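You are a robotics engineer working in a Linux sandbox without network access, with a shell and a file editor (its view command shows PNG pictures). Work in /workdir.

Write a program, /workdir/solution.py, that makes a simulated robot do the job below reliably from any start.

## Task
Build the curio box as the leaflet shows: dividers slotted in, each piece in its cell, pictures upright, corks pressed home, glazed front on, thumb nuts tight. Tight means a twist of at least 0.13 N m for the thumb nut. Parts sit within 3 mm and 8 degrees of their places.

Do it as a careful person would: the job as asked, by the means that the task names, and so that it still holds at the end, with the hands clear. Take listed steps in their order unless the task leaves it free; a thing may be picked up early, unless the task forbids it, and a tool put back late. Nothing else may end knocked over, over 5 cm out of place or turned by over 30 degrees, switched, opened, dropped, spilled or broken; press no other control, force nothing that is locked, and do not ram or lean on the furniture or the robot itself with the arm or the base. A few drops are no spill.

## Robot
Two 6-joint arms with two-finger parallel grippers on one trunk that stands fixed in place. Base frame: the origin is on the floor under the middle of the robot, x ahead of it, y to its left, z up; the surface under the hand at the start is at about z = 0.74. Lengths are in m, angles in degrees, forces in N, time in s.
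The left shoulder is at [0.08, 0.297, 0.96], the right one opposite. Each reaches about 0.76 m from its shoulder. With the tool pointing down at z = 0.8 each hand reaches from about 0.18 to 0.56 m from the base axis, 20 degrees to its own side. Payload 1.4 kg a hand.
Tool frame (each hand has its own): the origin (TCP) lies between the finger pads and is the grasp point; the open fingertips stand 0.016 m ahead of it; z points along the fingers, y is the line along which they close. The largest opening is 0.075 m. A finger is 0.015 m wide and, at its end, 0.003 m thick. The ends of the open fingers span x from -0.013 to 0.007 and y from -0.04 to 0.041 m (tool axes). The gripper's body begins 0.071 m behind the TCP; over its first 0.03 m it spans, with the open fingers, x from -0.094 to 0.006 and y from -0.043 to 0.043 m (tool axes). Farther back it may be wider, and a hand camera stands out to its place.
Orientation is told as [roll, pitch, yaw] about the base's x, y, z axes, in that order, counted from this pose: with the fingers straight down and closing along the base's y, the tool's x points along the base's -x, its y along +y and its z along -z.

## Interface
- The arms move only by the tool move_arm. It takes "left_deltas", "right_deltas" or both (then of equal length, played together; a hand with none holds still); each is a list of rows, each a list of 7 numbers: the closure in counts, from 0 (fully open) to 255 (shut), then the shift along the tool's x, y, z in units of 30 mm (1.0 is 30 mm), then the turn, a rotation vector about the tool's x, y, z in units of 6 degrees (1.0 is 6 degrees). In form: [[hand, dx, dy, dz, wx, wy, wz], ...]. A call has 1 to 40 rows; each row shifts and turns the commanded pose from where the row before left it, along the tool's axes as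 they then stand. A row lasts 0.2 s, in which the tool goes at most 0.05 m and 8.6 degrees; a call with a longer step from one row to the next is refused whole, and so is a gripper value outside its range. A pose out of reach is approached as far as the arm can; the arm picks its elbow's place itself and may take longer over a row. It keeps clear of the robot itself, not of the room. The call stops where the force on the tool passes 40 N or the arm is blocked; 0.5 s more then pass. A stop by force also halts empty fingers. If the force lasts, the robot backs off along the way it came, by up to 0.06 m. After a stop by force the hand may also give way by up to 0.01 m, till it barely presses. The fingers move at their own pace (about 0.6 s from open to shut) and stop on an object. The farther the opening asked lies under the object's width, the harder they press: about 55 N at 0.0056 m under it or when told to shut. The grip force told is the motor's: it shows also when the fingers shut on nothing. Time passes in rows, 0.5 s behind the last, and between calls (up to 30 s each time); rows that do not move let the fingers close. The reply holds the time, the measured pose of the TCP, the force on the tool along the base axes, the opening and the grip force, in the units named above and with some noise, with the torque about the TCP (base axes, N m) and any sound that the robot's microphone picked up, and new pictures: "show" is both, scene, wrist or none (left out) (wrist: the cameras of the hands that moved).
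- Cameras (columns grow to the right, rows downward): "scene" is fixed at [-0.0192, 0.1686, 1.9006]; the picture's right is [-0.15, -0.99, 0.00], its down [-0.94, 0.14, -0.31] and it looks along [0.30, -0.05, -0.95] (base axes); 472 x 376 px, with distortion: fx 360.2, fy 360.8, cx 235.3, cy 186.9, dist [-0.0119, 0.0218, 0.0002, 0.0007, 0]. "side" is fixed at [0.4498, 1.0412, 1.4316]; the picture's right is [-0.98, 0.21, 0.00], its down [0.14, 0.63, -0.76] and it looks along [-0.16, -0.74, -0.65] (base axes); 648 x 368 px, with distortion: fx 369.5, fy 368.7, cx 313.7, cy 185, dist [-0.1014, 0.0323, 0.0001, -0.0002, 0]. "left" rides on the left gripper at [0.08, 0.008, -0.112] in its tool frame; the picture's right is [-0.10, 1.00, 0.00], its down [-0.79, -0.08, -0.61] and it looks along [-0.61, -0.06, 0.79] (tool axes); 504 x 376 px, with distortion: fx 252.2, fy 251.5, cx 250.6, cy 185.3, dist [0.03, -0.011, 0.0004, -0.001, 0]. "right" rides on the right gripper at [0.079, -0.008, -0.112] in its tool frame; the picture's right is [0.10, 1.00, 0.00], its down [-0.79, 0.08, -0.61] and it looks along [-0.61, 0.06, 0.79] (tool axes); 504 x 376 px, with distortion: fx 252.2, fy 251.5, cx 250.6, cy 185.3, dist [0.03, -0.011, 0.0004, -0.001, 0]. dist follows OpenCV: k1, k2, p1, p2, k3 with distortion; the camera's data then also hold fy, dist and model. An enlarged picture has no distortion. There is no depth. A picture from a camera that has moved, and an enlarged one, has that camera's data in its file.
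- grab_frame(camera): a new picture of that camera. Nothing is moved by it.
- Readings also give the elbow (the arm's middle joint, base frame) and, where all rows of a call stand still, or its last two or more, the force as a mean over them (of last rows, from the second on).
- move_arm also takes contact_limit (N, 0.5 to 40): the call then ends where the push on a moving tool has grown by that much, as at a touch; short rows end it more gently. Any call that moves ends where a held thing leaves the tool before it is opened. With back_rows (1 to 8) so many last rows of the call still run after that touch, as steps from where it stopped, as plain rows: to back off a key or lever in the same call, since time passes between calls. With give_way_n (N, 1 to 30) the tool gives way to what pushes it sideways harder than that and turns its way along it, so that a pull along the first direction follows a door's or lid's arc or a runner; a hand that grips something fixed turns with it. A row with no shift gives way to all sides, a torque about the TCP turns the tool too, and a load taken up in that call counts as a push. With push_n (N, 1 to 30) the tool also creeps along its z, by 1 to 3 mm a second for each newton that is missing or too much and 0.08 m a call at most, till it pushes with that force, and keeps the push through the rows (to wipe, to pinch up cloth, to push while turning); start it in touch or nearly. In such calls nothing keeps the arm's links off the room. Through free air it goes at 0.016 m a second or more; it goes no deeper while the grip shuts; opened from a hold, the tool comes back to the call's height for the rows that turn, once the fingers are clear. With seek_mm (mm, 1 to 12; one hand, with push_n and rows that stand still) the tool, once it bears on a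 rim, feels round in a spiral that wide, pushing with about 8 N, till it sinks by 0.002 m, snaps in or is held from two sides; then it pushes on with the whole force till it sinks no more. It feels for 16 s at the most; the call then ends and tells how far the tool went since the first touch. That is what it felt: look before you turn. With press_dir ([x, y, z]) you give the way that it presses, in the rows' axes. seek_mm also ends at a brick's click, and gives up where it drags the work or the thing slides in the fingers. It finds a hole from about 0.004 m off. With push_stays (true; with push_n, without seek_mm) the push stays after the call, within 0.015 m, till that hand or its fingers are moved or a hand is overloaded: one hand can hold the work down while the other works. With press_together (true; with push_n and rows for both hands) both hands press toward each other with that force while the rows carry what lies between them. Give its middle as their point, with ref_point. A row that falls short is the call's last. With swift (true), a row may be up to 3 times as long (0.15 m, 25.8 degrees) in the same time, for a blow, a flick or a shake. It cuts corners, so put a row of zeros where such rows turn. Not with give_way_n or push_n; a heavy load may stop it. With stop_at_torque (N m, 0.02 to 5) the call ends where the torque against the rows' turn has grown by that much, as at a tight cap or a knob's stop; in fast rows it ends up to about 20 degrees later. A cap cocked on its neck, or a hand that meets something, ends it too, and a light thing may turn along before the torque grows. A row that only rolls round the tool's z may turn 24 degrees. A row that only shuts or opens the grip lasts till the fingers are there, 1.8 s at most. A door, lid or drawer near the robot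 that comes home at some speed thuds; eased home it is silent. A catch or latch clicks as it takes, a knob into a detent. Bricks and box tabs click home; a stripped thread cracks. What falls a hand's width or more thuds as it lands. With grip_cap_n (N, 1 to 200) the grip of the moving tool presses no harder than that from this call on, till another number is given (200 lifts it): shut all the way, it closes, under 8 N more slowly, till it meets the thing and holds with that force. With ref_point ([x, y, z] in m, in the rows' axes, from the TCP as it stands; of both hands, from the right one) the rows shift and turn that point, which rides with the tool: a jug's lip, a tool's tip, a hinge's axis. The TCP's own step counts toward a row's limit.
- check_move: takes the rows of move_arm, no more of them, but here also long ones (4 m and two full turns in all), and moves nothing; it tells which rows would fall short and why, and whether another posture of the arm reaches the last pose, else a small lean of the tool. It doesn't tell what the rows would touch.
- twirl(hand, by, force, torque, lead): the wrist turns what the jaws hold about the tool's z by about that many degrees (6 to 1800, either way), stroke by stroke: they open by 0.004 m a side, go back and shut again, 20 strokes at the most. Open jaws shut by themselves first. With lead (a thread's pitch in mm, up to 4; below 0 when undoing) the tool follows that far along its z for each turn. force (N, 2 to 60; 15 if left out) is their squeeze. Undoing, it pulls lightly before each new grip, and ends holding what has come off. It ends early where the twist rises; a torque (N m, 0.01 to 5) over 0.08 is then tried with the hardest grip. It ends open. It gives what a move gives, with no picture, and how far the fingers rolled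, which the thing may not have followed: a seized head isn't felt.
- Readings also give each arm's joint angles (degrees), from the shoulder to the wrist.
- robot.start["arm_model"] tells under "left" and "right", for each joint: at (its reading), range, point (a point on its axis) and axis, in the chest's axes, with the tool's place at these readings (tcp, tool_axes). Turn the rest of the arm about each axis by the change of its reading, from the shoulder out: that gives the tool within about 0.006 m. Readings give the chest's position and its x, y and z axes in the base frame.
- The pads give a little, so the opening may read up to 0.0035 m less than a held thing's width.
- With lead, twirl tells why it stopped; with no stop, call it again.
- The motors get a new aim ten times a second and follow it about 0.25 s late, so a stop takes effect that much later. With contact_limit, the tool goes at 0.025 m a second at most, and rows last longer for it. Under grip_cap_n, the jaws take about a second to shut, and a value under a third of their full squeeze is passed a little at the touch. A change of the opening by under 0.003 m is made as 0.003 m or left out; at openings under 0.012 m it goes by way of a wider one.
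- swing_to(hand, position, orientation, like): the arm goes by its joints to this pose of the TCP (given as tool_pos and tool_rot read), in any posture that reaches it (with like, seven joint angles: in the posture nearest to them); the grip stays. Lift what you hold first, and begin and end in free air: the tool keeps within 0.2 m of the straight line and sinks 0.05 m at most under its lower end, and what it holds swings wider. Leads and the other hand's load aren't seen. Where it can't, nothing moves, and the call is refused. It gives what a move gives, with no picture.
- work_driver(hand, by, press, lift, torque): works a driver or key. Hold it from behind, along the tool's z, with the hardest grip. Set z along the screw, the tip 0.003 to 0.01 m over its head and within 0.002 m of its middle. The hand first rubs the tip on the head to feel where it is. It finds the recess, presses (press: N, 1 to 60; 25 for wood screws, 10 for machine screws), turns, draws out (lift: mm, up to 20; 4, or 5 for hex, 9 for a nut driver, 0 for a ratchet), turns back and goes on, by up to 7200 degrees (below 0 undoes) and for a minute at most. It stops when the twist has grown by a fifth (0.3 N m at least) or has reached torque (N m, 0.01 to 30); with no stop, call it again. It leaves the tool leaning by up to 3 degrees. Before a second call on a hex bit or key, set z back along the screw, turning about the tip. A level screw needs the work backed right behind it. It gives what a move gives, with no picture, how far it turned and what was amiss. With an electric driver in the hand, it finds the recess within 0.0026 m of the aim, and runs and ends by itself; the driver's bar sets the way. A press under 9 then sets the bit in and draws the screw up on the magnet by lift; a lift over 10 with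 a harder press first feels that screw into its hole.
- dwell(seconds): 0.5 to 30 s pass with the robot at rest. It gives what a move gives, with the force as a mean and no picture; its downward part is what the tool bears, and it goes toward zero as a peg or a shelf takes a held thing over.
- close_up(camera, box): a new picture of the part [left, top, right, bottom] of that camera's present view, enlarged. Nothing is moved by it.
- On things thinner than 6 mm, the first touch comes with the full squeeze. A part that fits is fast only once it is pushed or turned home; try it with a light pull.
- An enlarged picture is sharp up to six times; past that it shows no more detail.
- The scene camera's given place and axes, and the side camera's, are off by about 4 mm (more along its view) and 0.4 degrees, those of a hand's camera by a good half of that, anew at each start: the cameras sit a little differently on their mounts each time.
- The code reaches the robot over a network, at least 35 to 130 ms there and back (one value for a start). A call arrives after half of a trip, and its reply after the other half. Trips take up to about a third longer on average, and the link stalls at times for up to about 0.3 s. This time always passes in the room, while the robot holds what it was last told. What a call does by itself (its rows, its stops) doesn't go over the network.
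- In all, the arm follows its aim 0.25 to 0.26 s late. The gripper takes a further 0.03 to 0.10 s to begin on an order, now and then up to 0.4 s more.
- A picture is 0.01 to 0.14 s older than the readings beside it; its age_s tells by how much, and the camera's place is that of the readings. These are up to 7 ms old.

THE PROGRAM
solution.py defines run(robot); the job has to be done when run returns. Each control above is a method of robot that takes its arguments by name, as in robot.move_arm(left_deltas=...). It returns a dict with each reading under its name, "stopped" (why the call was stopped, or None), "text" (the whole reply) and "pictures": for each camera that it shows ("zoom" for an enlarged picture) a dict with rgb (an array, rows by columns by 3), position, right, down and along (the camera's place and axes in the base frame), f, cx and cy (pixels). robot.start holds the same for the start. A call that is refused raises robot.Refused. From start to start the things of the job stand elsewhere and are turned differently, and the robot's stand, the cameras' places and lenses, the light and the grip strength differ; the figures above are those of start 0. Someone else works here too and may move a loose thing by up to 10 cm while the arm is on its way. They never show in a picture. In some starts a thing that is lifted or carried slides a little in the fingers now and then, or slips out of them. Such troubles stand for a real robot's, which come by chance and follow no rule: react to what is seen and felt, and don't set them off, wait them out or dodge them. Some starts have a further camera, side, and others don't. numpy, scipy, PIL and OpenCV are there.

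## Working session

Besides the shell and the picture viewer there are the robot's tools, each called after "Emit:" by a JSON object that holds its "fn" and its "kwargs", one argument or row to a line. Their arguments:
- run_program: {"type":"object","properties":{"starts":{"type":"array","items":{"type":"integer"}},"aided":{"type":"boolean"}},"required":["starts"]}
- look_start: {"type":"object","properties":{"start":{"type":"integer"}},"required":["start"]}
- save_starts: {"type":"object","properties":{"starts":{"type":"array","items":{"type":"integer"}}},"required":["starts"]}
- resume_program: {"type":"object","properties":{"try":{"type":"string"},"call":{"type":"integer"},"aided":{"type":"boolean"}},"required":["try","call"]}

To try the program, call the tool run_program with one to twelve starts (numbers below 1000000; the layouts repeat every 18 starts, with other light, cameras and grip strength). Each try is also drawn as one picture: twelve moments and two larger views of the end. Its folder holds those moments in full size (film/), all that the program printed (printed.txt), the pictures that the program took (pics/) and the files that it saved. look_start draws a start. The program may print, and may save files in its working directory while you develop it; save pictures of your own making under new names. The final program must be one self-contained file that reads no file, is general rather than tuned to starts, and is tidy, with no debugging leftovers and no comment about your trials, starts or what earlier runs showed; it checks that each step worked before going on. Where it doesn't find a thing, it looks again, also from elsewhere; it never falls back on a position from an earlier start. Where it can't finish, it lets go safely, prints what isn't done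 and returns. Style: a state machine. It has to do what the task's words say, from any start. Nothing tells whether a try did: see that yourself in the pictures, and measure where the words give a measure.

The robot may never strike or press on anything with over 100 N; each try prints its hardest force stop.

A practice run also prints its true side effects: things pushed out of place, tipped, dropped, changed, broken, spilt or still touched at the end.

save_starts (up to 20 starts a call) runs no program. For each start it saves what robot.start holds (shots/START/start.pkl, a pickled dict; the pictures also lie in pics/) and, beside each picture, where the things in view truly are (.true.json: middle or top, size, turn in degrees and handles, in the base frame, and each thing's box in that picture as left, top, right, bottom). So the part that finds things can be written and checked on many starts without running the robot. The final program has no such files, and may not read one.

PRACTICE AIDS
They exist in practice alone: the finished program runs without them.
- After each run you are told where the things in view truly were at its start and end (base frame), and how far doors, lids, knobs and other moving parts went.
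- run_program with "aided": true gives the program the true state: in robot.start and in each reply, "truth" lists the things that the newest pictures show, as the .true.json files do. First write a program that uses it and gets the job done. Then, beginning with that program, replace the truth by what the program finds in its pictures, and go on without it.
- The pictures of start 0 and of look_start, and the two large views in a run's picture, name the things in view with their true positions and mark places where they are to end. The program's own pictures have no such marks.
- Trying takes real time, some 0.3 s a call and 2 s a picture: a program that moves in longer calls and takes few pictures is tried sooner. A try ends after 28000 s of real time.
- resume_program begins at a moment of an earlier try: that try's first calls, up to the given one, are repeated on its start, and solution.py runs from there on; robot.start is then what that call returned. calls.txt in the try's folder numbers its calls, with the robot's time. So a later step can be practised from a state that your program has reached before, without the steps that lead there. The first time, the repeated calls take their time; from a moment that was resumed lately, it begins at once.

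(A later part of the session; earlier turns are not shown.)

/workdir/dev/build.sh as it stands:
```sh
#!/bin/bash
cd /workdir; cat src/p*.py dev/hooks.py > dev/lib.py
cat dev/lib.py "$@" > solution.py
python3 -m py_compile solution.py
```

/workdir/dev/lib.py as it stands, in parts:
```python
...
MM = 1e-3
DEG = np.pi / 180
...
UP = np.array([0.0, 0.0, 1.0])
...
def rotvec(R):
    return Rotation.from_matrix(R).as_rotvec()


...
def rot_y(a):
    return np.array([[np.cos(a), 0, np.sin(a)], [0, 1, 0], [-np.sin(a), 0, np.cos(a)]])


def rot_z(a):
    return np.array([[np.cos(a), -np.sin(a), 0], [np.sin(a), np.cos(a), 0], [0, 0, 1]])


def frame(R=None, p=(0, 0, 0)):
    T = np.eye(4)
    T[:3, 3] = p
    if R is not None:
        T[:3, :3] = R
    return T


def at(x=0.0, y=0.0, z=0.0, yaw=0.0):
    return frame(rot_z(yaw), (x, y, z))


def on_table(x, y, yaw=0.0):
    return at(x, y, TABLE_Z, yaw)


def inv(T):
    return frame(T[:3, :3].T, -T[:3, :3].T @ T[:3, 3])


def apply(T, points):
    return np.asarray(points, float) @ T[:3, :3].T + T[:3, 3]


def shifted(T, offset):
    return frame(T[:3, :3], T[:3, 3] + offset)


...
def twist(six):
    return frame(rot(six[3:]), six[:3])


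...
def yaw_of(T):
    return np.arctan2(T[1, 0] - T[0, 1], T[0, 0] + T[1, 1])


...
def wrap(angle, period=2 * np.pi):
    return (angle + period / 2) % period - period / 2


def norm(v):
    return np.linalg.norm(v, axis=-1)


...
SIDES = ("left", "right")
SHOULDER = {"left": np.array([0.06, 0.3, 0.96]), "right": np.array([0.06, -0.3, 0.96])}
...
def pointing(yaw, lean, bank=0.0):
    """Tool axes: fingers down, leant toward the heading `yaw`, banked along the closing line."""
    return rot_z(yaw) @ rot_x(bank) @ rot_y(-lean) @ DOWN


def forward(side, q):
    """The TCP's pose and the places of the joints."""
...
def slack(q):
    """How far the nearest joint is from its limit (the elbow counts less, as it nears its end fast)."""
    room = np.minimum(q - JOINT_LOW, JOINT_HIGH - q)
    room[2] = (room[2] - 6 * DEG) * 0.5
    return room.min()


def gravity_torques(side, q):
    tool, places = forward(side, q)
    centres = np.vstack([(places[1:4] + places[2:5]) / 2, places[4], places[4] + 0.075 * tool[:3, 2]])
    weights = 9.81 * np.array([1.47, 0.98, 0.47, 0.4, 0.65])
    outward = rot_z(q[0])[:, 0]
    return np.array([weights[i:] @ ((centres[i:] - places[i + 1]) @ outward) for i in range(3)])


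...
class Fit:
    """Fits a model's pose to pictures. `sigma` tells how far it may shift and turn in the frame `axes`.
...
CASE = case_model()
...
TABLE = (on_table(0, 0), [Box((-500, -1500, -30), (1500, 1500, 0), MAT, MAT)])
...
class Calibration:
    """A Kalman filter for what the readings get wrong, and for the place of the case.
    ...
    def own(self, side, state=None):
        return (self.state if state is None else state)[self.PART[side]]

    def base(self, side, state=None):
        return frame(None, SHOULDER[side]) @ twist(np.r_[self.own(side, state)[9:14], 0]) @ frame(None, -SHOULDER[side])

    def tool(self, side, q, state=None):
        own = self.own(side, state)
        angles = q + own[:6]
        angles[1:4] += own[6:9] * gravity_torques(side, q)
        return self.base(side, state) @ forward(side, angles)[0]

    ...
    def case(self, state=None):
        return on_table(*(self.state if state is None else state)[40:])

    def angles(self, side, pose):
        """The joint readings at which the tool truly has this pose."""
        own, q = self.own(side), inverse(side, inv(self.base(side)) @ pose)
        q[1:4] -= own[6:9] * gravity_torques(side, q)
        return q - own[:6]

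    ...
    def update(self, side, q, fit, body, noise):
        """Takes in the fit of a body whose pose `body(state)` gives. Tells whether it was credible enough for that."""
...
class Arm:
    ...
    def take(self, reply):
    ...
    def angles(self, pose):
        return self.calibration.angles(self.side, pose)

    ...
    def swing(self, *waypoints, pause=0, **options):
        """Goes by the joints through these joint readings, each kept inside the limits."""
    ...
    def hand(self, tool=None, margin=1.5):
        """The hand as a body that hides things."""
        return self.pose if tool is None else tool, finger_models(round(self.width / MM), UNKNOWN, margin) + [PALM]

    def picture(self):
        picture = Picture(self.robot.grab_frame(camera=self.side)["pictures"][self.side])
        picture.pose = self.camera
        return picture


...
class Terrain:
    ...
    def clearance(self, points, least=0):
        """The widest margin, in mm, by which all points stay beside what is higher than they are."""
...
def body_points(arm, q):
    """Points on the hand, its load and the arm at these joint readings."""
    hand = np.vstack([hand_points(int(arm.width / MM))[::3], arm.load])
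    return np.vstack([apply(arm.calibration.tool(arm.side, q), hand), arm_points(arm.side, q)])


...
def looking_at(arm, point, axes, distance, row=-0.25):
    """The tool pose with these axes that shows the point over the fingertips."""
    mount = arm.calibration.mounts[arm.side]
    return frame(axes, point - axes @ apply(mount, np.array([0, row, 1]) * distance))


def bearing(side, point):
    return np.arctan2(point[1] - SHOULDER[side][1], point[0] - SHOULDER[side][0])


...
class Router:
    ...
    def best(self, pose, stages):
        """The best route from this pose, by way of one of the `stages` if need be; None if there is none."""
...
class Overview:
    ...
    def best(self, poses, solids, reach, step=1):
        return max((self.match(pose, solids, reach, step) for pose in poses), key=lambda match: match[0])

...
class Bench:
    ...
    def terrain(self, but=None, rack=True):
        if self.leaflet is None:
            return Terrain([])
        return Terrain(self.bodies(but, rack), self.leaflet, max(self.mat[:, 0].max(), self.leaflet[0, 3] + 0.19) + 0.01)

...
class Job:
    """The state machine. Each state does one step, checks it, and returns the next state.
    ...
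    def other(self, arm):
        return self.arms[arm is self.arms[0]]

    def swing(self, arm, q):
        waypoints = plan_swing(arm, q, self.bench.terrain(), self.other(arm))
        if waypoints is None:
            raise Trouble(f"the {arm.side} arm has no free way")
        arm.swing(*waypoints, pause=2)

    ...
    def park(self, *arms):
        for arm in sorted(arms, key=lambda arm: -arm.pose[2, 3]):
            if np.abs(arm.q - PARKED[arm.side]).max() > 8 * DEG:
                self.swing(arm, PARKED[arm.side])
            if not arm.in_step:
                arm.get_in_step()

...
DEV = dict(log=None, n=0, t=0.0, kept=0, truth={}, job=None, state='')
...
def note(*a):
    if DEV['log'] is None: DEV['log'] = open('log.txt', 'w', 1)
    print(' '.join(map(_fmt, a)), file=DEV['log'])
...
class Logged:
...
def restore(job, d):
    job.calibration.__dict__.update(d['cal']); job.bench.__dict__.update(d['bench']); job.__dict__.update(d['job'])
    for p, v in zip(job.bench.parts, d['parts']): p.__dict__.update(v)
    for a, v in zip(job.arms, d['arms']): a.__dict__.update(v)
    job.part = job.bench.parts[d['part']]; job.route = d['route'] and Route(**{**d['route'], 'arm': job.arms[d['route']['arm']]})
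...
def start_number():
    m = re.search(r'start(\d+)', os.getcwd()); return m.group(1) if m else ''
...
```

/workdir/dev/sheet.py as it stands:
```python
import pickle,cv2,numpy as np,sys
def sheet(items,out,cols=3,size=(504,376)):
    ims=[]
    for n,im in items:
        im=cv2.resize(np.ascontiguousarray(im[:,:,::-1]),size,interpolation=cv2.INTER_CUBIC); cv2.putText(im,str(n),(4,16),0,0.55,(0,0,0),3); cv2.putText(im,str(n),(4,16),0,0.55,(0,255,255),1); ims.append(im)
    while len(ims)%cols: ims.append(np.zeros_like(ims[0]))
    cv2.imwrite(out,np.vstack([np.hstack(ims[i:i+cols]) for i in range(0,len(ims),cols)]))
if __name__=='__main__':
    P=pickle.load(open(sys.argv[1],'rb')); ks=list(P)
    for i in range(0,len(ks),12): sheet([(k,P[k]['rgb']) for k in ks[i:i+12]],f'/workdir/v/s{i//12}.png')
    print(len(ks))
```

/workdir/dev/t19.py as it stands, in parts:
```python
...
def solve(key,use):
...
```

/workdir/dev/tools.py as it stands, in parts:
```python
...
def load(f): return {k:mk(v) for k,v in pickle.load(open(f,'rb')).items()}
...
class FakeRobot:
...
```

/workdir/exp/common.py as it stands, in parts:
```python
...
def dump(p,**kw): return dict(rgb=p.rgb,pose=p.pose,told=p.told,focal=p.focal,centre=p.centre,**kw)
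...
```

View /workdir/v/a.png

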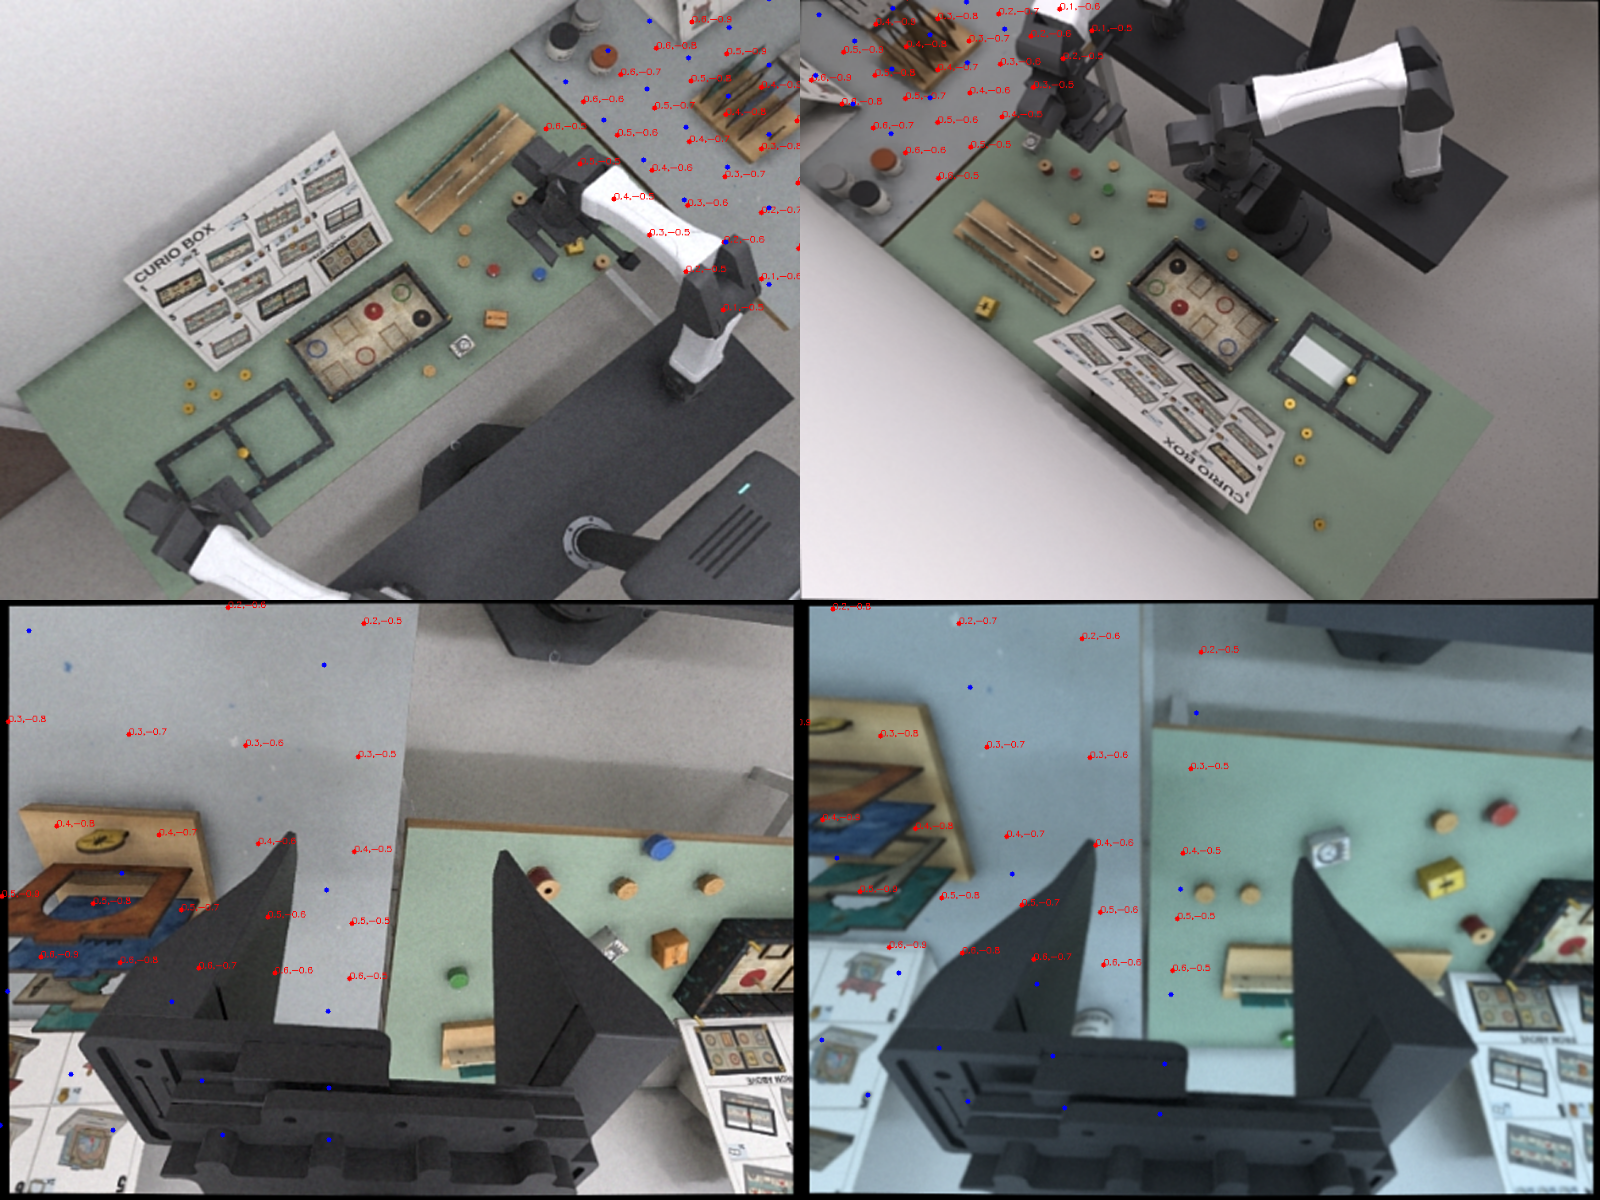

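```bash
cd /workdir/dev; sed -n '/def truths/,$p' tools.py; cat > t66.py <<'E'
from tools import *
data=[]; seen=set()
for run in sorted(glob.glob('../runs/03[3-9]*'),reverse=True):
    s=int(run.split('start')[1]); fs=sorted(glob.glob(run+'/ck/*_choose.pkl'))
    if s in seen or not fs: continue
    d=pickle.load(open(fs[0],'rb')); cal=Calibration(); cal.__dict__.update(d['cal'])
    if len(cal.state)!=43: continue
    seen.add(s)
    t=[t for cam in ('scene','side','left','right') if os.path.exists(f'/workdir/shots/{s}/pics/000_{cam}.true.json') for t in (lambda j: j if isinstance(j,list) else j['things'])(json.load(open(f'/workdir/shots/{s}/pics/000_{cam}.true.json'))) if 'case' in t['name']][0]
    C=cal.case(); yaw=t['yaw']*DEG; yaw+=np.pi*round(wrap(yaw_of(C)-yaw)/np.pi); fix=on_table(*t['centre'][:2],yaw)@inv(C)
    st=pickle.load(open(f'/workdir/shots/{s}/start.pkl','rb')); job=Job(FakeRobot(s))
    print(s,'case err',(C[:3,3]-(fix@C)[:3,3])/MM,round(yaw_of(fix)/DEG,2))
    for a in job.arms:
        data.append((s,a.side,cal,fix,a.q))
        e=lambda q:((fix@cal.tool(a.side,q))[:3,3]-forward(a.side,q)[0][:3,3])/MM
        print('   ',a.side,cal.own(a.side)[:6]/MM,'base',((fix@cal.base(a.side))@np.r_[SHOULDER[a.side],1])[:3]/MM-SHOULDER[a.side]/MM,'at start',e(a.q),'home',e(np.array([0,20,100,60,0,0])*DEG))
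pickle.dump(data,open('cals.pkl','wb'))
from scipy.optimize import least_squares
for side in SIDES:
    def res(q): return np.array([((fix@cal.tool(sd,q))[:3,3]-forward(sd,q)[0][:3,3])/MM for s,sd,cal,fix,_ in data if sd==side])
    r=least_squares(lambda q:(res(q)-res(q).mean(0)).ravel(),np.array([0,20,100,60,0,0])*DEG); R=res(r.x)
    print(side,r.x/DEG,forward(side,r.x)[0][:3,3],forward(side,r.x)[0][:3,2],R.mean(0),R.std(0))
E
python3 t66.py
```

```text
def truths(s):
    T={}
    for cam in ('scene','side','left','right'):
        j=json.load(open(f'/workdir/shots/{s}/pics/000_{cam}.true.json'))
        for t in (j if isinstance(j,list) else j['things']):
            L=T.setdefault(t['name'],[])
            if not any(u['centre']==t['centre'] for u in L): L.append(t)
    return T
NAMES={'jar':'{} pigment jar','reel':'{} cotton reel','block':'{} picture block'}
def tname(p): return NAMES[p.kind].format(p.name.split()[0]) if p.kind in NAMES else {'cork':'cork stopper','front':'glazed front'}.get(p.name,p.name)
class FakeRobot:
    def __init__(s,st): s.start=pickle.load(open(f'/workdir/shots/{st}/start.pkl','rb'))
LEAF=[(103,55),(114,124),(100,45),(137,61),(106,109),(102,50),(102,73),(116,62),(100,40),(122,60),(118,85),(106,79),(100,78),(100,41),(102,52),(133,50),(108,73),(112,118)]
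def survey_dir(st): return {10:'/workdir/runs/011_start10',11:'/workdir/runs/018_start11'}.get(st) or glob.glob(f'/workdir/runs/03[12]_start{st}')[0]
9 case err [-1.4  0.9  0. ] -0.55
    left [ -5.9  -8.5  -1.  -15.6 -31.1 -12.4] base [-1.6  2.   0. ] at start [1.2 3.7 1.6] home [2.1 2.  0.6]
    right [  2.1   7.4   1.6  19.1   2.  -18.7] base [ 2.4  5.3 -0.1] at start [-3.   1.7  1.5] home [-3.1  1.3  1.7]
7 case err [-6.2  3.2  0. ] 0.14
    left [  9.7  -4.2  10.9   5.8  13.2 -37.1] base [ 5.  -1.4  0.9] at start [ 0.7 -1.3 -0.2] home [-0.  -1.6 -0.1]
    right [ -3.3  -1.    4.   21.8 -32.4 -19.4] base [10.7 -4.1  0.5] at start [6.3 3.1 2.6] home [ 3.7 -0.6  2.3]
5 case err [-3.8 -0.5  0. ] 0.75
    left [-3.6  4.4 -4.3 26.6 -0.8 46.7] base [ 3.6 -6.2 -3.6] at start [ 2.   1.8 -1.8] home [-1.4 -1.1  0.3]
    right [-18.3  -1.8   8.7  26.5 -44.1  69.3] base [11.  -9.1  1.5] at start [ 0.7 -3.   1.2] home [ 1.5 -1.   2.1]
4 case err [-13.6  -0.3   0. ] -0.24
    left [  2.4  -1.2 -11.   83.7 -11.4  -8.7] base [15.3  1.5 -6.4] at start [-0.2 10.6  0.8] home [-1.1  2.4  1.8]
    right [-15.   -4.8  -5.1 103.8 -21.7  -7.2] base [18.9  1.3 -4.8] at start [-2.  14.2  0.1] home [-4.7 -0.5  2.6]
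3 case err [-5.3  1.2  0. ] 0.21
    left [ -6.3  -6.2   3.9  36.4 -27.9  17.8] base [ 8.5 -3.9 -0.6] at start [ 3.7  6.6 -1.9] home [-1.6  1.2  1.3]
    right [ 0.2  3.1  9.7 18.5 -6.7 18.5] base [ 9.3 -3.8 -0.4] at start [ 1.3 -2.1  0.5] home [ 1.6 -1.1  1.1]
17 case err [-3.6 -3.2  0. ] 0.21
    left [ -3.3  -6.9  11.2  91.    6.  -71. ] base [22.7  3.8 -2.7] at start [ 1.8 14.   1. ] home [-2.6 -0.6  1. ]
    right [ 15.5  -8.   -1.6  28.6  49.  -27. ] base [ 7.9  0.2 -0.1] at start [0.9 0.8 5.2] home [ 1.5 -3.8  2.7]
16 case err [7.  0.1 0. ] 0.06
    left [ 21.9   3.7   0.5  -7.3  57.5 -47.9] base [-3.7  1.8  0.3] at start [-1.2 -3.3  1.7] home [-1.7 -2.   1.8]
    right [  3.8   1.2  -5.  -70.2  16.8 -18. ] base [-19.1  -0.   -0.6] at start [-1.2  2.3  0.1] home [-0.1 -2.1  0.8]
14 case err [ 5.1 -2.4  0. ] -0.19
    left [  -2.7   -0.6    3.8  -82.5  -18.2 -126.6] base [-19.1   4.4   1.6] at start [-1.4  6.9  2.1] home [0.7 0.3 1.3]
    right [ -1.   -8.7   3.3 -58.6   0.8   4.3] base [-14.8   1.1   1.1] at start [-2.5  1.9 -0. ] home [-2.2 -0.4  0.5]
12 case err [-9.7 -2.   0. ] 0.19
    left [-15.3  -0.8   1.5  47.4 -22.3 -58.6] base [11.6  2.1 -3. ] at start [ 2.7  8.2 -1.7] home [-0.1 -0.4  0.6]
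    right [ -8.2  12.2  -9.4  84.8  -9.4 -55.8] base [15.6 -1.  -4.7] at start [-1.3 -8.   2.2] home [-1.2 -3.4  2.3]
1 case err [14.6 -7.   0. ] 0.01
    left [  -4.8   -5.4   -0.7 -128.1    9.3  -65.5] base [-34.4   9.9  -1.5] at start [-15.7 -18.4   1.3] home [-1.5  3.7  0.2]
    right [-10.3  -5.1  -0.6  -8.8 -11.4 -18.6] base [-4.7  3.7  0.3] at start [-2.7  2.6  0.3] home [-2.8  1.4  0.4]
6 case err [2.3 2.  0. ] -0.47
    left [16.8 -4.2  7.6 52.2 31.1 17.1] base [15.2  2.1 -0.9] at start [0.5 5.9 0.4] home [-0.3  0.4  0.9]
    right [  12.    -1.9   -1.8 -100.2   -4.9  -13.3] base [-22.3  -1.3   3.4] at start [-3.5 13.3 -0.8] home [ 2.3 -0.9  3.2]
13 case err [0.2 2.3 0. ] -0.25
    left [ -8.9   2.3   9.  -25.7 -53.5   1.6] base [-2.6 -3.8  1.5] at start [ 2.5 -0.7 -1.7] home [0.5 1.2 0.4]
    right [  5.9   5.2   3.4 -13.8  23.3  55.2] base [-3.8  0.9  0. ] at start [-1.4  1.6 -0.7] home [-2.3 -0.3  1.3]
11 case err [-4.8  1.7  0. ] -0.11
    left [  0.2  -3.8   7.3  17.7 -10.5  15.4] base [ 6.8 -2.1  0.9] at start [0.4 1.3 0.3] home [-0.5 -0.   0.8]
    right [ -0.6  -1.2   5.9  22.3 -14.6 -49.6] base [ 7.1 -0.2  0.7] at start [ 0.2 -4.8 -0.7] home [-0.1 -1.5  3. ]
10 case err [-0.3  3.9  0. ] -0.25
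    left [  8.7   3.4   8.5 -11.7  -2.   30.8] base [ 0.5 -3.   2.9] at start [ 1.5 -0.2 -1. ] home [-0.3  0.3  0.9]
    right [ -0.9  -2.9   5.8   9.2 -13.5 -74.4] base [ 5.7  2.6 -0.2] at start [ 1.4 -1.1  0.3] home [ 1.3 -0.4  0.8]
left [-2.3 39.5 83.5 56.8  0.5 -2.8] [0.4 0.3 0.8] [ 0. -0. -1.] [-0.4  0.7  0.8] [1.1 1.1 0.5]
right [ 1.1 33.8 94.  50.  -9.1 11.2] [ 0.4 -0.3  0.8] [ 0.   0.2 -1. ] [-0.3 -1.5  1.6] [2.1 1.2 1.1]
```

```bash
cd /workdir; cat > dev/x2.py <<'E'

def run(robot):
    import glob
    robot=Logged(robot); job=Job(robot); DEV['job']=job; s=start_number()
    d=pickle.load(open(sorted(glob.glob(f'/workdir/runs/039_start{s}/ck/*_choose.pkl'))[0],'rb')); d['arms']=[{},{}]; restore(job,d); cal=job.calibration; rng=np.random.default_rng(0); out=[]
    job.park(*job.arms); terrain=job.bench.terrain(); case=cal.case()
    for A in job.arms:
        job.park(job.other(A)); views=[]
        for k in range(6000):
            axes=pointing(bearing(A.side,case[:3,3])+rng.uniform(-80,80)*DEG,rng.uniform(-20,45)*DEG,rng.uniform(-25,25)*DEG)
            q=A.angles(looking_at(A,apply(case,[rng.uniform(-.06,.06),0,.02]),axes,rng.uniform(.2,.3)))
            if slack(q)>3*DEG and terrain.clearance(body_points(A,q)-UP*.05,12): views.append(q)
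        low=33 if cal.own(A.side)[3]>.04 else 26; chosen=[]
        for e in (120,105,90,80,70,62,55,50,46,42,39,36,33,30,28,26,36,44,60,100):
            c=[q for q in views if abs(q[2]/DEG-e)<1+e/40 and e>=low]
            if c: chosen.append(max(c,key=lambda q: norm((np.array(chosen or [q*0])-q)*[3,0,0,1,1,.6]).min()))
        for q in chosen:
            try: job.swing(A,q)
            except Trouble as t: print(t); continue
            A.take(robot.dwell(seconds=4)); p=A.picture(); tool=A.pose
            sc=[TABLE,A.hand()]; best=None
            for k in range(25):
                f=Fit([p],shifted(case,rng.normal(size=3)*.02*(k>0)),CASE,sc,[.02]*3+[.1]*3,axes=tool,reach=40,rounds=(8,6,4,3,2,2))
                if best is None or f.score>best.score: best=f
                if best.score>.78: break
            true=case@inv(best.pose)@tool; out.append((A.side,A.q.copy(),inv(best.pose)@p.pose,best.score))
            note(A.side,best.score,A.q/DEG,'err',rot_z(-A.q[0])@(true[:3,3]-tool[:3,3])/MM,A.force)
    pickle.dump((out,cal.mounts,cal.state),open('views.pkl','wb'))
E
bash dev/build.sh dev/x2.py
```

```text
(no output)
```

Emit:
{"fn": "run_program", "kwargs": {
  "starts": [4,16,1,17]
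}}

```text
start 4: the program ran to its end; ended at 294 s after 105 calls; force stops 0; side effects: none; picture: runs/041_start4/film.png
truly, at the start (base frame, m): black curio case middle [0.522, 0.135, 0.769], turned -89.0 degrees; long divider middle [0.713, -0.172, 0.762], turned -83.0 degrees; short divider middle [0.669, -0.097, 0.762], turned -83.0 degrees; short divider middle [0.689, -0.256, 0.762], turned -83.0 degrees; short divider middle [0.645, -0.181, 0.762], turned -83.0 degrees; red pigment jar middle [0.411, 0.155, 0.751], turned 84.0 degrees; blue pigment jar middle [0.357, -0.145, 0.751], turned 59.0 degrees; green pigment jar middle [0.551, -0.33, 0.751], turned -77.0 degrees; red cotton reel middle [0.403, -0.264, 0.755], turned -17.0 degrees; black cotton reel middle [0.538, -0.231, 0.755], turned -163.0 degrees; fish picture block middle [0.496, -0.063, 0.753], turned -65.0 degrees; bee picture block middle [0.786, -0.138, 0.753], turned 161.0 degrees; watch picture block middle [0.494, -0.153, 0.753], turned 55.0 degrees; glazed front middle [0.478, 0.522, 0.753], turned -91.0 degrees; cork stopper middle [0.559, -0.185, 0.748], turned -151.0 degrees; cork stopper middle [0.4, -0.059, 0.748], turned 110.0 degrees
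truly, at the end (base frame, m): black curio case middle [0.522, 0.135, 0.769], turned -89.0 degrees; long divider middle [0.713, -0.172, 0.762], turned -83.0 degrees; short divider middle [0.669, -0.097, 0.762], turned -83.0 degrees; short divider middle [0.689, -0.256, 0.762], turned -83.0 degrees; short divider middle [0.645, -0.181, 0.762], turned -83.0 degrees; red pigment jar middle [0.411, 0.155, 0.751], turned 84.0 degrees; blue pigment jar middle [0.357, -0.145, 0.751], turned 59.0 degrees; green pigment jar middle [0.551, -0.33, 0.751], turned -77.0 degrees; red cotton reel middle [0.403, -0.264, 0.755], turned -17.0 degrees; black cotton reel middle [0.538, -0.231, 0.755], turned -163.0 degrees; fish picture block middle [0.496, -0.063, 0.753], turned -65.0 degrees; bee picture block middle [0.786, -0.138, 0.753], turned 161.0 degrees; watch picture block middle [0.494, -0.153, 0.753], turned 55.0 degrees; glazed front middle [0.478, 0.522, 0.753], turned -91.0 degrees; cork stopper middle [0.559, -0.185, 0.748], turned -151.0 degrees; cork stopper middle [0.4, -0.059, 0.748], turned 110.0 degrees

start 16: the program ran to its end; ended at 345 s after 123 calls; force stops 0; side effects: none; picture: runs/041_start16/film.png
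truly, at the start (base frame, m): black curio case middle [0.485, 0.021, 0.769], turned -84.0 degrees; long divider middle [0.642, -0.321, 0.762], turned -89.0 degrees; short divider middle [0.607, -0.242, 0.762], turned -89.0 degrees; short divider middle [0.609, -0.402, 0.762], turned -89.0 degrees; short divider middle [0.574, -0.322, 0.762], turned -89.0 degrees; red pigment jar middle [0.501, -0.167, 0.751], turned -129.0 degrees; blue pigment jar middle [0.753, -0.404, 0.751], turned 83.0 degrees; green pigment jar middle [0.437, -0.294, 0.751], turned -27.0 degrees; red cotton reel middle [0.418, -0.225, 0.755], turned -122.0 degrees; black cotton reel middle [0.389, -0.337, 0.755], turned -178.0 degrees; fish picture block middle [0.365, -0.052, 0.753], turned 10.0 degrees; bee picture block middle [0.751, -0.232, 0.753], turned -161.0 degrees; watch picture block middle [0.414, -0.399, 0.753], turned -118.0 degrees; glazed front middle [0.44, 0.349, 0.753], turned -86.0 degrees; cork stopper middle [0.362, 0.105, 0.748], turned 36.0 degrees; cork stopper middle [0.37, -0.108, 0.748], turned 19.0 degrees
truly, at the end (base frame, m): black curio case middle [0.485, 0.021, 0.769], turned -84.0 degrees; long divider middle [0.642, -0.321, 0.762], turned -89.0 degrees; short divider middle [0.607, -0.242, 0.762], turned -89.0 degrees; short divider middle [0.609, -0.402, 0.762], turned -89.0 degrees; short divider middle [0.574, -0.322, 0.762], turned -89.0 degrees; red pigment jar middle [0.501, -0.167, 0.751], turned -129.0 degrees; blue pigment jar middle [0.753, -0.404, 0.751], turned 83.0 degrees; green pigment jar middle [0.437, -0.294, 0.751], turned -27.0 degrees; red cotton reel middle [0.418, -0.225, 0.755], turned -122.0 degrees; black cotton reel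 middle [0.389, -0.337, 0.755], turned -178.0 degrees; fish picture block middle [0.365, -0.052, 0.753], turned 10.0 degrees; bee picture block middle [0.751, -0.232, 0.753], turned -161.0 degrees; watch picture block middle [0.414, -0.399, 0.753], turned -118.0 degrees; glazed front middle [0.44, 0.349, 0.753], turned -86.0 degrees; cork stopper middle [0.362, 0.105, 0.748], turned 36.0 degrees; cork stopper middle [0.37, -0.108, 0.748], turned 19.0 degrees

start 1: the program ran to its end; ended at 336 s after 123 calls; force stops 0; side effects: none; picture: runs/041_start1/film.png
truly, at the start (base frame, m): black curio case middle [0.492, 0.011, 0.769], turned -91.0 degrees; long divider middle [0.685, -0.328, 0.762], turned -99.0 degrees; short divider middle [0.664, -0.244, 0.762], turned -99.0 degrees; short divider middle [0.64, -0.402, 0.762], turned -99.0 degrees; short divider middle [0.618, -0.318, 0.762], turned -99.0 degrees; red pigment jar middle [0.361, -0.478, 0.751], turned 126.0 degrees; blue pigment jar middle [0.368, 0.02, 0.751], turned -31.0 degrees; green pigment jar middle [0.338, -0.392, 0.751], turned 176.0 degrees; red cotton reel middle [0.518, -0.185, 0.755], turned 83.0 degrees; black cotton reel middle [0.354, -0.227, 0.755], turned -13.0 degrees; fish picture block middle [0.465, -0.173, 0.753], turned 86.0 degrees; bee picture block middle [0.499, -0.348, 0.753], turned -162.0 degrees; watch picture block middle [0.42, -0.24, 0.753], turned -70.0 degrees; glazed front middle [0.434, 0.337, 0.753], turned -87.0 degrees; cork stopper middle [0.518, -0.278, 0.748], turned -124.0 degrees; cork stopper middle [0.41, -0.358, 0.748], turned 156.0 degrees
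truly, at the end (base frame, m): black curio case middle [0.492, 0.011, 0.769], turned -91.0 degrees; long divider middle [0.685, -0.328, 0.762], turned -99.0 degrees; short divider middle [0.664, -0.244, 0.762], turned -99.0 degrees; short divider middle [0.64, -0.402, 0.762], turned -99.0 degrees; short divider middle [0.618, -0.318, 0.762], turned -99.0 degrees; red pigment jar middle [0.361, -0.478, 0.751], turned 126.0 degrees; blue pigment jar middle [0.368, 0.02, 0.751], turned -31.0 degrees; green pigment jar middle [0.338, -0.392, 0.751], turned 176.0 degrees; red cotton reel middle [0.518, -0.185, 0.755], turned 83.0 degrees; black cotton reel middle [0.354, -0.227, 0.755], turned -13.0 degrees; fish picture block middle [0.465, -0.173, 0.753], turned 86.0 degrees; bee picture block middle [0.499, -0.348, 0.753], turned -162.0 degrees; watch picture block middle [0.42, -0.24, 0.753], turned -70.0 degrees; glazed front middle [0.434, 0.337, 0.753], turned -87.0 degrees; cork stopper middle [0.518, -0.278, 0.748], turned -124.0 degrees; cork stopper middle [0.41, -0.358, 0.748], turned 156.0 degrees

start 17: the program ran to its end; ended at 304 s after 114 calls; force stops 0; side effects: none; picture: runs/041_start17/film.png
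truly, at the start (base frame, m): black curio case middle [0.48, 0.125, 0.769], turned -89.0 degrees; long divider middle [0.651, -0.195, 0.762], turned -90.0 degrees; short divider middle [0.617, -0.115, 0.762], turned -90.0 degrees; short divider middle [0.617, -0.275, 0.762], turned -90.0 degrees; short divider middle [0.583, -0.195, 0.762], turned -90.0 degrees; red pigment jar middle [0.371, -0.031, 0.751], turned 69.0 degrees; blue pigment jar middle [0.366, -0.106, 0.751], turned -175.0 degrees; green pigment jar middle [0.365, 0.03, 0.751], turned 134.0 degrees; red cotton reel middle [0.4, -0.214, 0.755], turned -140.0 degrees; black cotton reel middle [0.48, -0.343, 0.755], turned 164.0 degrees; fish picture block middle [0.716, -0.329, 0.753], turned -158.0 degrees; bee picture block middle [0.454, -0.275, 0.753], turned -103.0 degrees; watch picture block middle [0.755, -0.119, 0.753], turned 147.0 degrees; glazed front middle [0.417, 0.466, 0.753], turned -86.0 degrees; cork stopper middle [0.351, 0.091, 0.748], turned 147.0 degrees; cork stopper middle [0.338, -0.239, 0.748], turned -5.0 degrees
truly, at the end (base frame, m): black curio case middle [0.48, 0.125, 0.769], turned -89.0 degrees; long divider middle [0.651, -0.195, 0.762], turned -90.0 degrees; short divider middle [0.617, -0.115, 0.762], turned -90.0 degrees; short divider middle [0.617, -0.275, 0.762], turned -90.0 degrees; short divider middle [0.583, -0.195, 0.762], turned -90.0 degrees; red pigment jar middle [0.371, -0.031, 0.751], turned 69.0 degrees; blue pigment jar middle [0.366, -0.106, 0.751], turned -175.0 degrees; green pigment jar middle [0.365, 0.03, 0.751], turned 134.0 degrees; red cotton reel middle [0.4, -0.214, 0.755], turned -140.0 degrees; black cotton reel middle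 [0.48, -0.343, 0.755], turned 164.0 degrees; fish picture block middle [0.716, -0.329, 0.753], turned -158.0 degrees; bee picture block middle [0.454, -0.275, 0.753], turned -103.0 degrees; watch picture block middle [0.755, -0.119, 0.753], turned 147.0 degrees; glazed front middle [0.417, 0.466, 0.753], turned -86.0 degrees; cork stopper middle [0.33, 0.163, 0.748], turned 136.0 degrees; cork stopper middle [0.338, -0.239, 0.748], turned -5.0 degrees
```

```bash
cd /workdir; cut -c1-120 runs/041_start1/log.txt | head -20; echo; tail -20 runs/041_start16/log.txt | cut -c1-120; cd dev; cat > t67.py <<'E'
from tools import *
from scipy.optimize import least_squares
def jac(side,q):
    T,pl=forward(side,q); R0=rot_z(q[0]); y=R0[:,1]; Rw=R0@rot_y(q[1]+q[2]+q[3]-np.pi/2)
    axes=np.array([UP,y,y,y,-Rw[:,2],T[:3,2]]); pts=np.array([pl[0],pl[1],pl[2],pl[3],pl[4],pl[4]])
    return np.c_[np.cross(axes,T[:3,3]-pts),axes].T
q=np.array([.3,.5,1.2,.4,.3,.2]); J=jac('left',q); T=forward('left',q)[0]
print(np.abs(J-np.array([np.r_[(forward('left',q+1e-6*s)[0][:3,3]-T[:3,3]),rotvec(forward('left',q+1e-6*s)[0][:3,:3]@T[:3,:3].T)]/1e-6 for s in np.eye(6)]).T).max())
def tool(side,q,own,model,lam):
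    a=q+own[:6]; a[1:4]+=own[6:9]*gravity_torques(side,q); c=own[9:12]
    tilt=frame(None,SHOULDER[side])@twist(np.r_[0,0,0,own[12:14],0])@frame(None,-SHOULDER[side])
    if model=='exact': return shifted(tilt@forward(side,a)[0],c)
    def dq(at_):
        J=jac(side,at_); return J.T@np.linalg.solve(J@J.T+lam**2*np.eye(6),np.r_[c,0,0,0])
    if model=='read': d=dq(q)
    elif model=='offs': d=dq(a)
    elif model=='phys':
        d=np.zeros(6)
        for _ in range(40): d+=.3*(dq(a+d)-d)
    return tilt@forward(side,a+d)[0]
sp=np.r_[np.array([0.8,0.6,0.6,4,2,4,0.02,0.05,0.2])*DEG,np.array([25,15,10])*MM,np.full(2,.7*DEG),np.full(3,2.2*MM),np.full(3,.2*DEG)]
mean=np.r_[np.zeros(6),np.array([.03,.03,.45])*DEG,np.zeros(11)]
def load_set(s):
    out,mounts,state=pickle.load(open(f'../runs/041_start{s}/views.pkl','rb'))
    t=[t for cam in ('scene',) for t in (lambda j: j if isinstance(j,list) else j['things'])(json.load(open(f'/workdir/shots/{s}/pics/000_{cam}.true.json'))) if 'case' in t['name']][0]
    yaw=t['yaw']*DEG; yaw+=np.pi*round(wrap(state[42]-yaw)/np.pi)
    return out,mounts,state,on_table(*t['centre'][:2],yaw)
def fit(s,side,model,lam,show=False):
    out,mounts,state,C=load_set(s); obs=[o for o in out if o[0]==side and o[3]>.7]
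    def errs(x):
        own=mean+x[:20]*sp; E=[]
        for _,q,cam,_ in obs:
            pred=tool(side,q,own,model,lam)@mounts[side]@twist(own[14:]); D=C@at(yaw=x[20]*.3*DEG)@cam@inv(pred); P=pred[:3,3]+pred[:3,2]*.2
            E.append(np.r_[rot_z(-q[0])@(apply(D,P)-P)/MM,rotvec(D[:3,:3])/DEG])
        return np.array(E)
    r=least_squares(lambda x:np.r_[(errs(x)/[.6,.6,.6,.15,.15,.15]).ravel(),x],np.r_[(state[:20] if side=='left' else state[20:40])/sp-mean/sp,0]); E=errs(r.x)
    if show:
        print((mean+r.x[:20]*sp)/MM)
        for o,e in zip(obs,E): print('   ',round(o[1][2]/DEG),e)
    return r.cost/len(obs)
if __name__=='__main__':
  for s,side in ((1,'left'),(4,'right'),(16,'right'),(17,'left')):
    print(s,side,{f'{m}{l}':round(fit(s,side,m,l),1) for m,l in (('exact',0),('read',0),('read',.01),('read',.03),('offs',0),('offs',.02))})
E
time python3 t67.py
```

```text
left 0.80 [-45.3 24.2 118.6 4.5 -20.4 -54.6] err [-0.5 0.5 0.2] [-0.4 0.3 1.9]
left 0.84 [-5.0 28.3 108.8 26.4 39.4 80.3] err [0.4 -1.4 0.8] [-1.6 0.4 0.4]
left 0.88 [-19.2 26.2 93.2 48.4 12.1 -29.6] err [2.5 0.8 0.2] [-0.1 -0.1 -1.0]
left 0.90 [-41.9 40.6 80.4 46.8 -15.0 72.0] err [0.7 1.1 -0.3] [0.0 1.6 0.4]
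left 0.89 [-25.9 49.6 70.3 47.0 30.0 79.9] err [-0.8 -0.1 0.6] [-1.4 -0.2 0.4]
left 0.88 [-55.0 52.2 63.4 68.1 -43.9 -49.1] err [2.3 1.2 -0.7] [0.0 1.1 -0.1]
left 0.88 [-36.3 47.6 54.0 77.3 -11.7 -51.3] err [1.4 -0.7 -0.7] [0.3 -0.3 0.3]
left 0.88 [-11.3 52.5 51.3 79.3 27.3 22.2] err [-1.1 -1.7 -1.5] [-0.3 0.1 -0.2]
left 0.84 [-28.8 51.4 46.4 82.4 -1.9 72.7] err [-1.2 0.0 -2.2] [0.1 0.7 -0.5]
left 0.89 [-43.8 58.2 43.1 77.2 -22.6 8.0] err [-2.0 0.4 -1.9] [-1.8 1.4 0.3]
left 0.89 [-27.3 62.5 39.6 75.4 0.3 5.2] err [-6.8 -0.6 -1.9] [1.5 -0.1 0.8]
left 0.95 [-22.2 59.4 37.3 83.9 13.2 -55.6] err [-9.0 -0.3 -4.2] [-0.4 -0.3 -1.4]
left 0.87 [-50.8 63.3 34.0 83.0 -31.5 -79.7] err [-6.4 -0.3 -2.8] [-4.3 6.3 -1.6]
left 0.84 [-45.5 65.7 33.6 77.5 -16.5 64.8] err [-11.6 -0.7 -3.6] [-4.8 4.1 -0.8]
left 0.88 [-21.8 68.5 27.0 83.9 31.3 85.3] err [-29.1 1.3 -7.9] [3.9 -1.5 1.5]
left 0.88 [-21.3 69.1 25.9 84.9 22.0 15.7] err [-34.9 0.1 -10.0] [3.4 -1.7 0.0]
left 0.87 [-47.1 61.2 39.2 75.3 -24.7 -39.3] err [-4.6 1.1 -2.3] [-4.3 4.9 -2.5]
left 0.81 [-12.3 57.8 42.7 84.6 26.9 92.8] err [-5.3 -1.2 -2.2] [0.4 -0.2 0.2]
left 0.85 [-24.1 55.6 60.4 50.3 31.9 24.8] err [-1.4 1.6 0.1] [0.1 0.4 -0.7]
left 0.87 [-35.1 23.7 102.7 32.1 -5.4 -9.2] err [1.2 0.8 0.1] [1.3 -0.9 0.3]

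right 0.80 [52.8 22.0 118.4 6.1 25.0 16.6] err [-0.8 -0.8 0.3] [1.2 0.2 1.1]
right 0.85 [11.2 30.4 102.0 29.8 -40.1 -90.2] err [0.4 0.6 -0.1] [-1.2 -0.9 -0.8]
right 0.93 [28.0 28.6 93.0 42.0 -3.0 69.2] err [1.1 -1.7 -0.0] [-0.1 -1.0 -0.4]
right 0.79 [35.8 33.1 82.3 44.2 -8.9 -71.4] err [0.5 -1.5 0.0] [-1.1 -1.4 0.7]
right 0.82 [58.2 47.1 69.6 62.0 40.3 76.3] err [-0.1 -1.2 -0.1] [-0.1 0.0 0.8]
right 0.89 [19.8 50.9 59.3 63.6 -27.8 -11.8] err [1.1 0.1 -0.3] [-0.8 -0.4 -0.5]
right 0.93 [46.3 51.8 54.1 66.4 18.7 -7.6] err [1.4 -0.5 0.1] [0.6 0.4 -0.4]
right 0.93 [41.5 48.7 52.2 78.3 16.5 79.0] err [1.4 0.7 -0.4] [0.9 1.2 0.1]
right 0.84 [5.2 60.8 46.7 81.0 -44.5 -65.6] err [0.4 0.6 -0.2] [0.0 0.2 0.1]
right 0.80 [26.4 60.4 41.2 74.3 -26.7 -83.1] err [-0.5 0.0 -0.5] [-0.8 0.1 0.3]
right 0.90 [33.1 56.5 39.1 77.8 -9.4 24.4] err [0.5 -1.7 -0.6] [0.8 -0.8 -0.8]
right 0.84 [40.0 65.4 37.0 79.1 11.0 -72.0] err [0.1 -0.4 -0.4] [0.9 0.3 0.8]
right 0.86 [23.7 65.0 33.0 80.7 -21.9 65.4] err [-2.4 0.4 -1.3] [0.1 0.2 -0.3]
right 0.82 [37.3 62.5 31.4 77.9 -5.2 -25.4] err [-0.8 -1.2 -0.6] [0.2 0.1 0.3]
right 0.80 [33.2 63.4 30.8 83.8 -6.2 -72.8] err [-1.8 0.9 -1.0] [-1.5 -1.9 0.2]
right 0.89 [43.6 65.1 29.0 79.3 6.9 -43.0] err [-0.9 -0.7 -0.8] [-0.3 -1.5 -0.7]
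right 0.86 [50.0 63.3 35.5 83.4 31.1 39.2] err [1.5 -1.2 -0.4] [-0.4 -1.4 -0.3]
right 0.83 [18.5 53.9 46.6 78.2 -25.6 -53.4] err [1.1 0.0 -0.5] [2.5 1.1 0.9]
right 0.86 [51.8 48.7 61.4 60.0 21.5 -62.7] err [0.9 -0.6 -0.3] [0.0 0.1 -0.3]
right 0.88 [45.5 30.1 100.9 30.3 26.0 86.5] err [0.1 0.1 -0.0] [1.4 1.4 -0.1]
2.8256078449251376e-07
1 left {'exact0': np.float64(92.7), 'read0': np.float64(9.5), 'read0.01': np.float64(2.8), 'read0.03': np.float64(176.1), 'offs0': np.float64(5.8), 'offs0.02': np.float64(40.2)}
4 right {'exact0': np.float64(5.8), 'read0': np.float64(2.2), 'read0.01': np.float64(2.2), 'read0.03': np.float64(2.6), 'offs0': np.float64(2.3), 'offs0.02': np.float64(2.4)}
16 right {'exact0': np.float64(3.4), 'read0': np.float64(2.0), 'read0.01': np.float64(1.9), 'read0.03': np.float64(8.0), 'offs0': np.float64(2.0), 'offs0.02': np.float64(3.2)}
17 left {'exact0': np.float64(9.0), 'read0': np.float64(3.9), 'read0.01': np.float64(3.9), 'read0.03': np.float64(4.6), 'offs0': np.float64(4.2), 'offs0.02': np.float64(4.4)}
real	0m19.181s
user	0m19.277s
sys	0m0.048s
```

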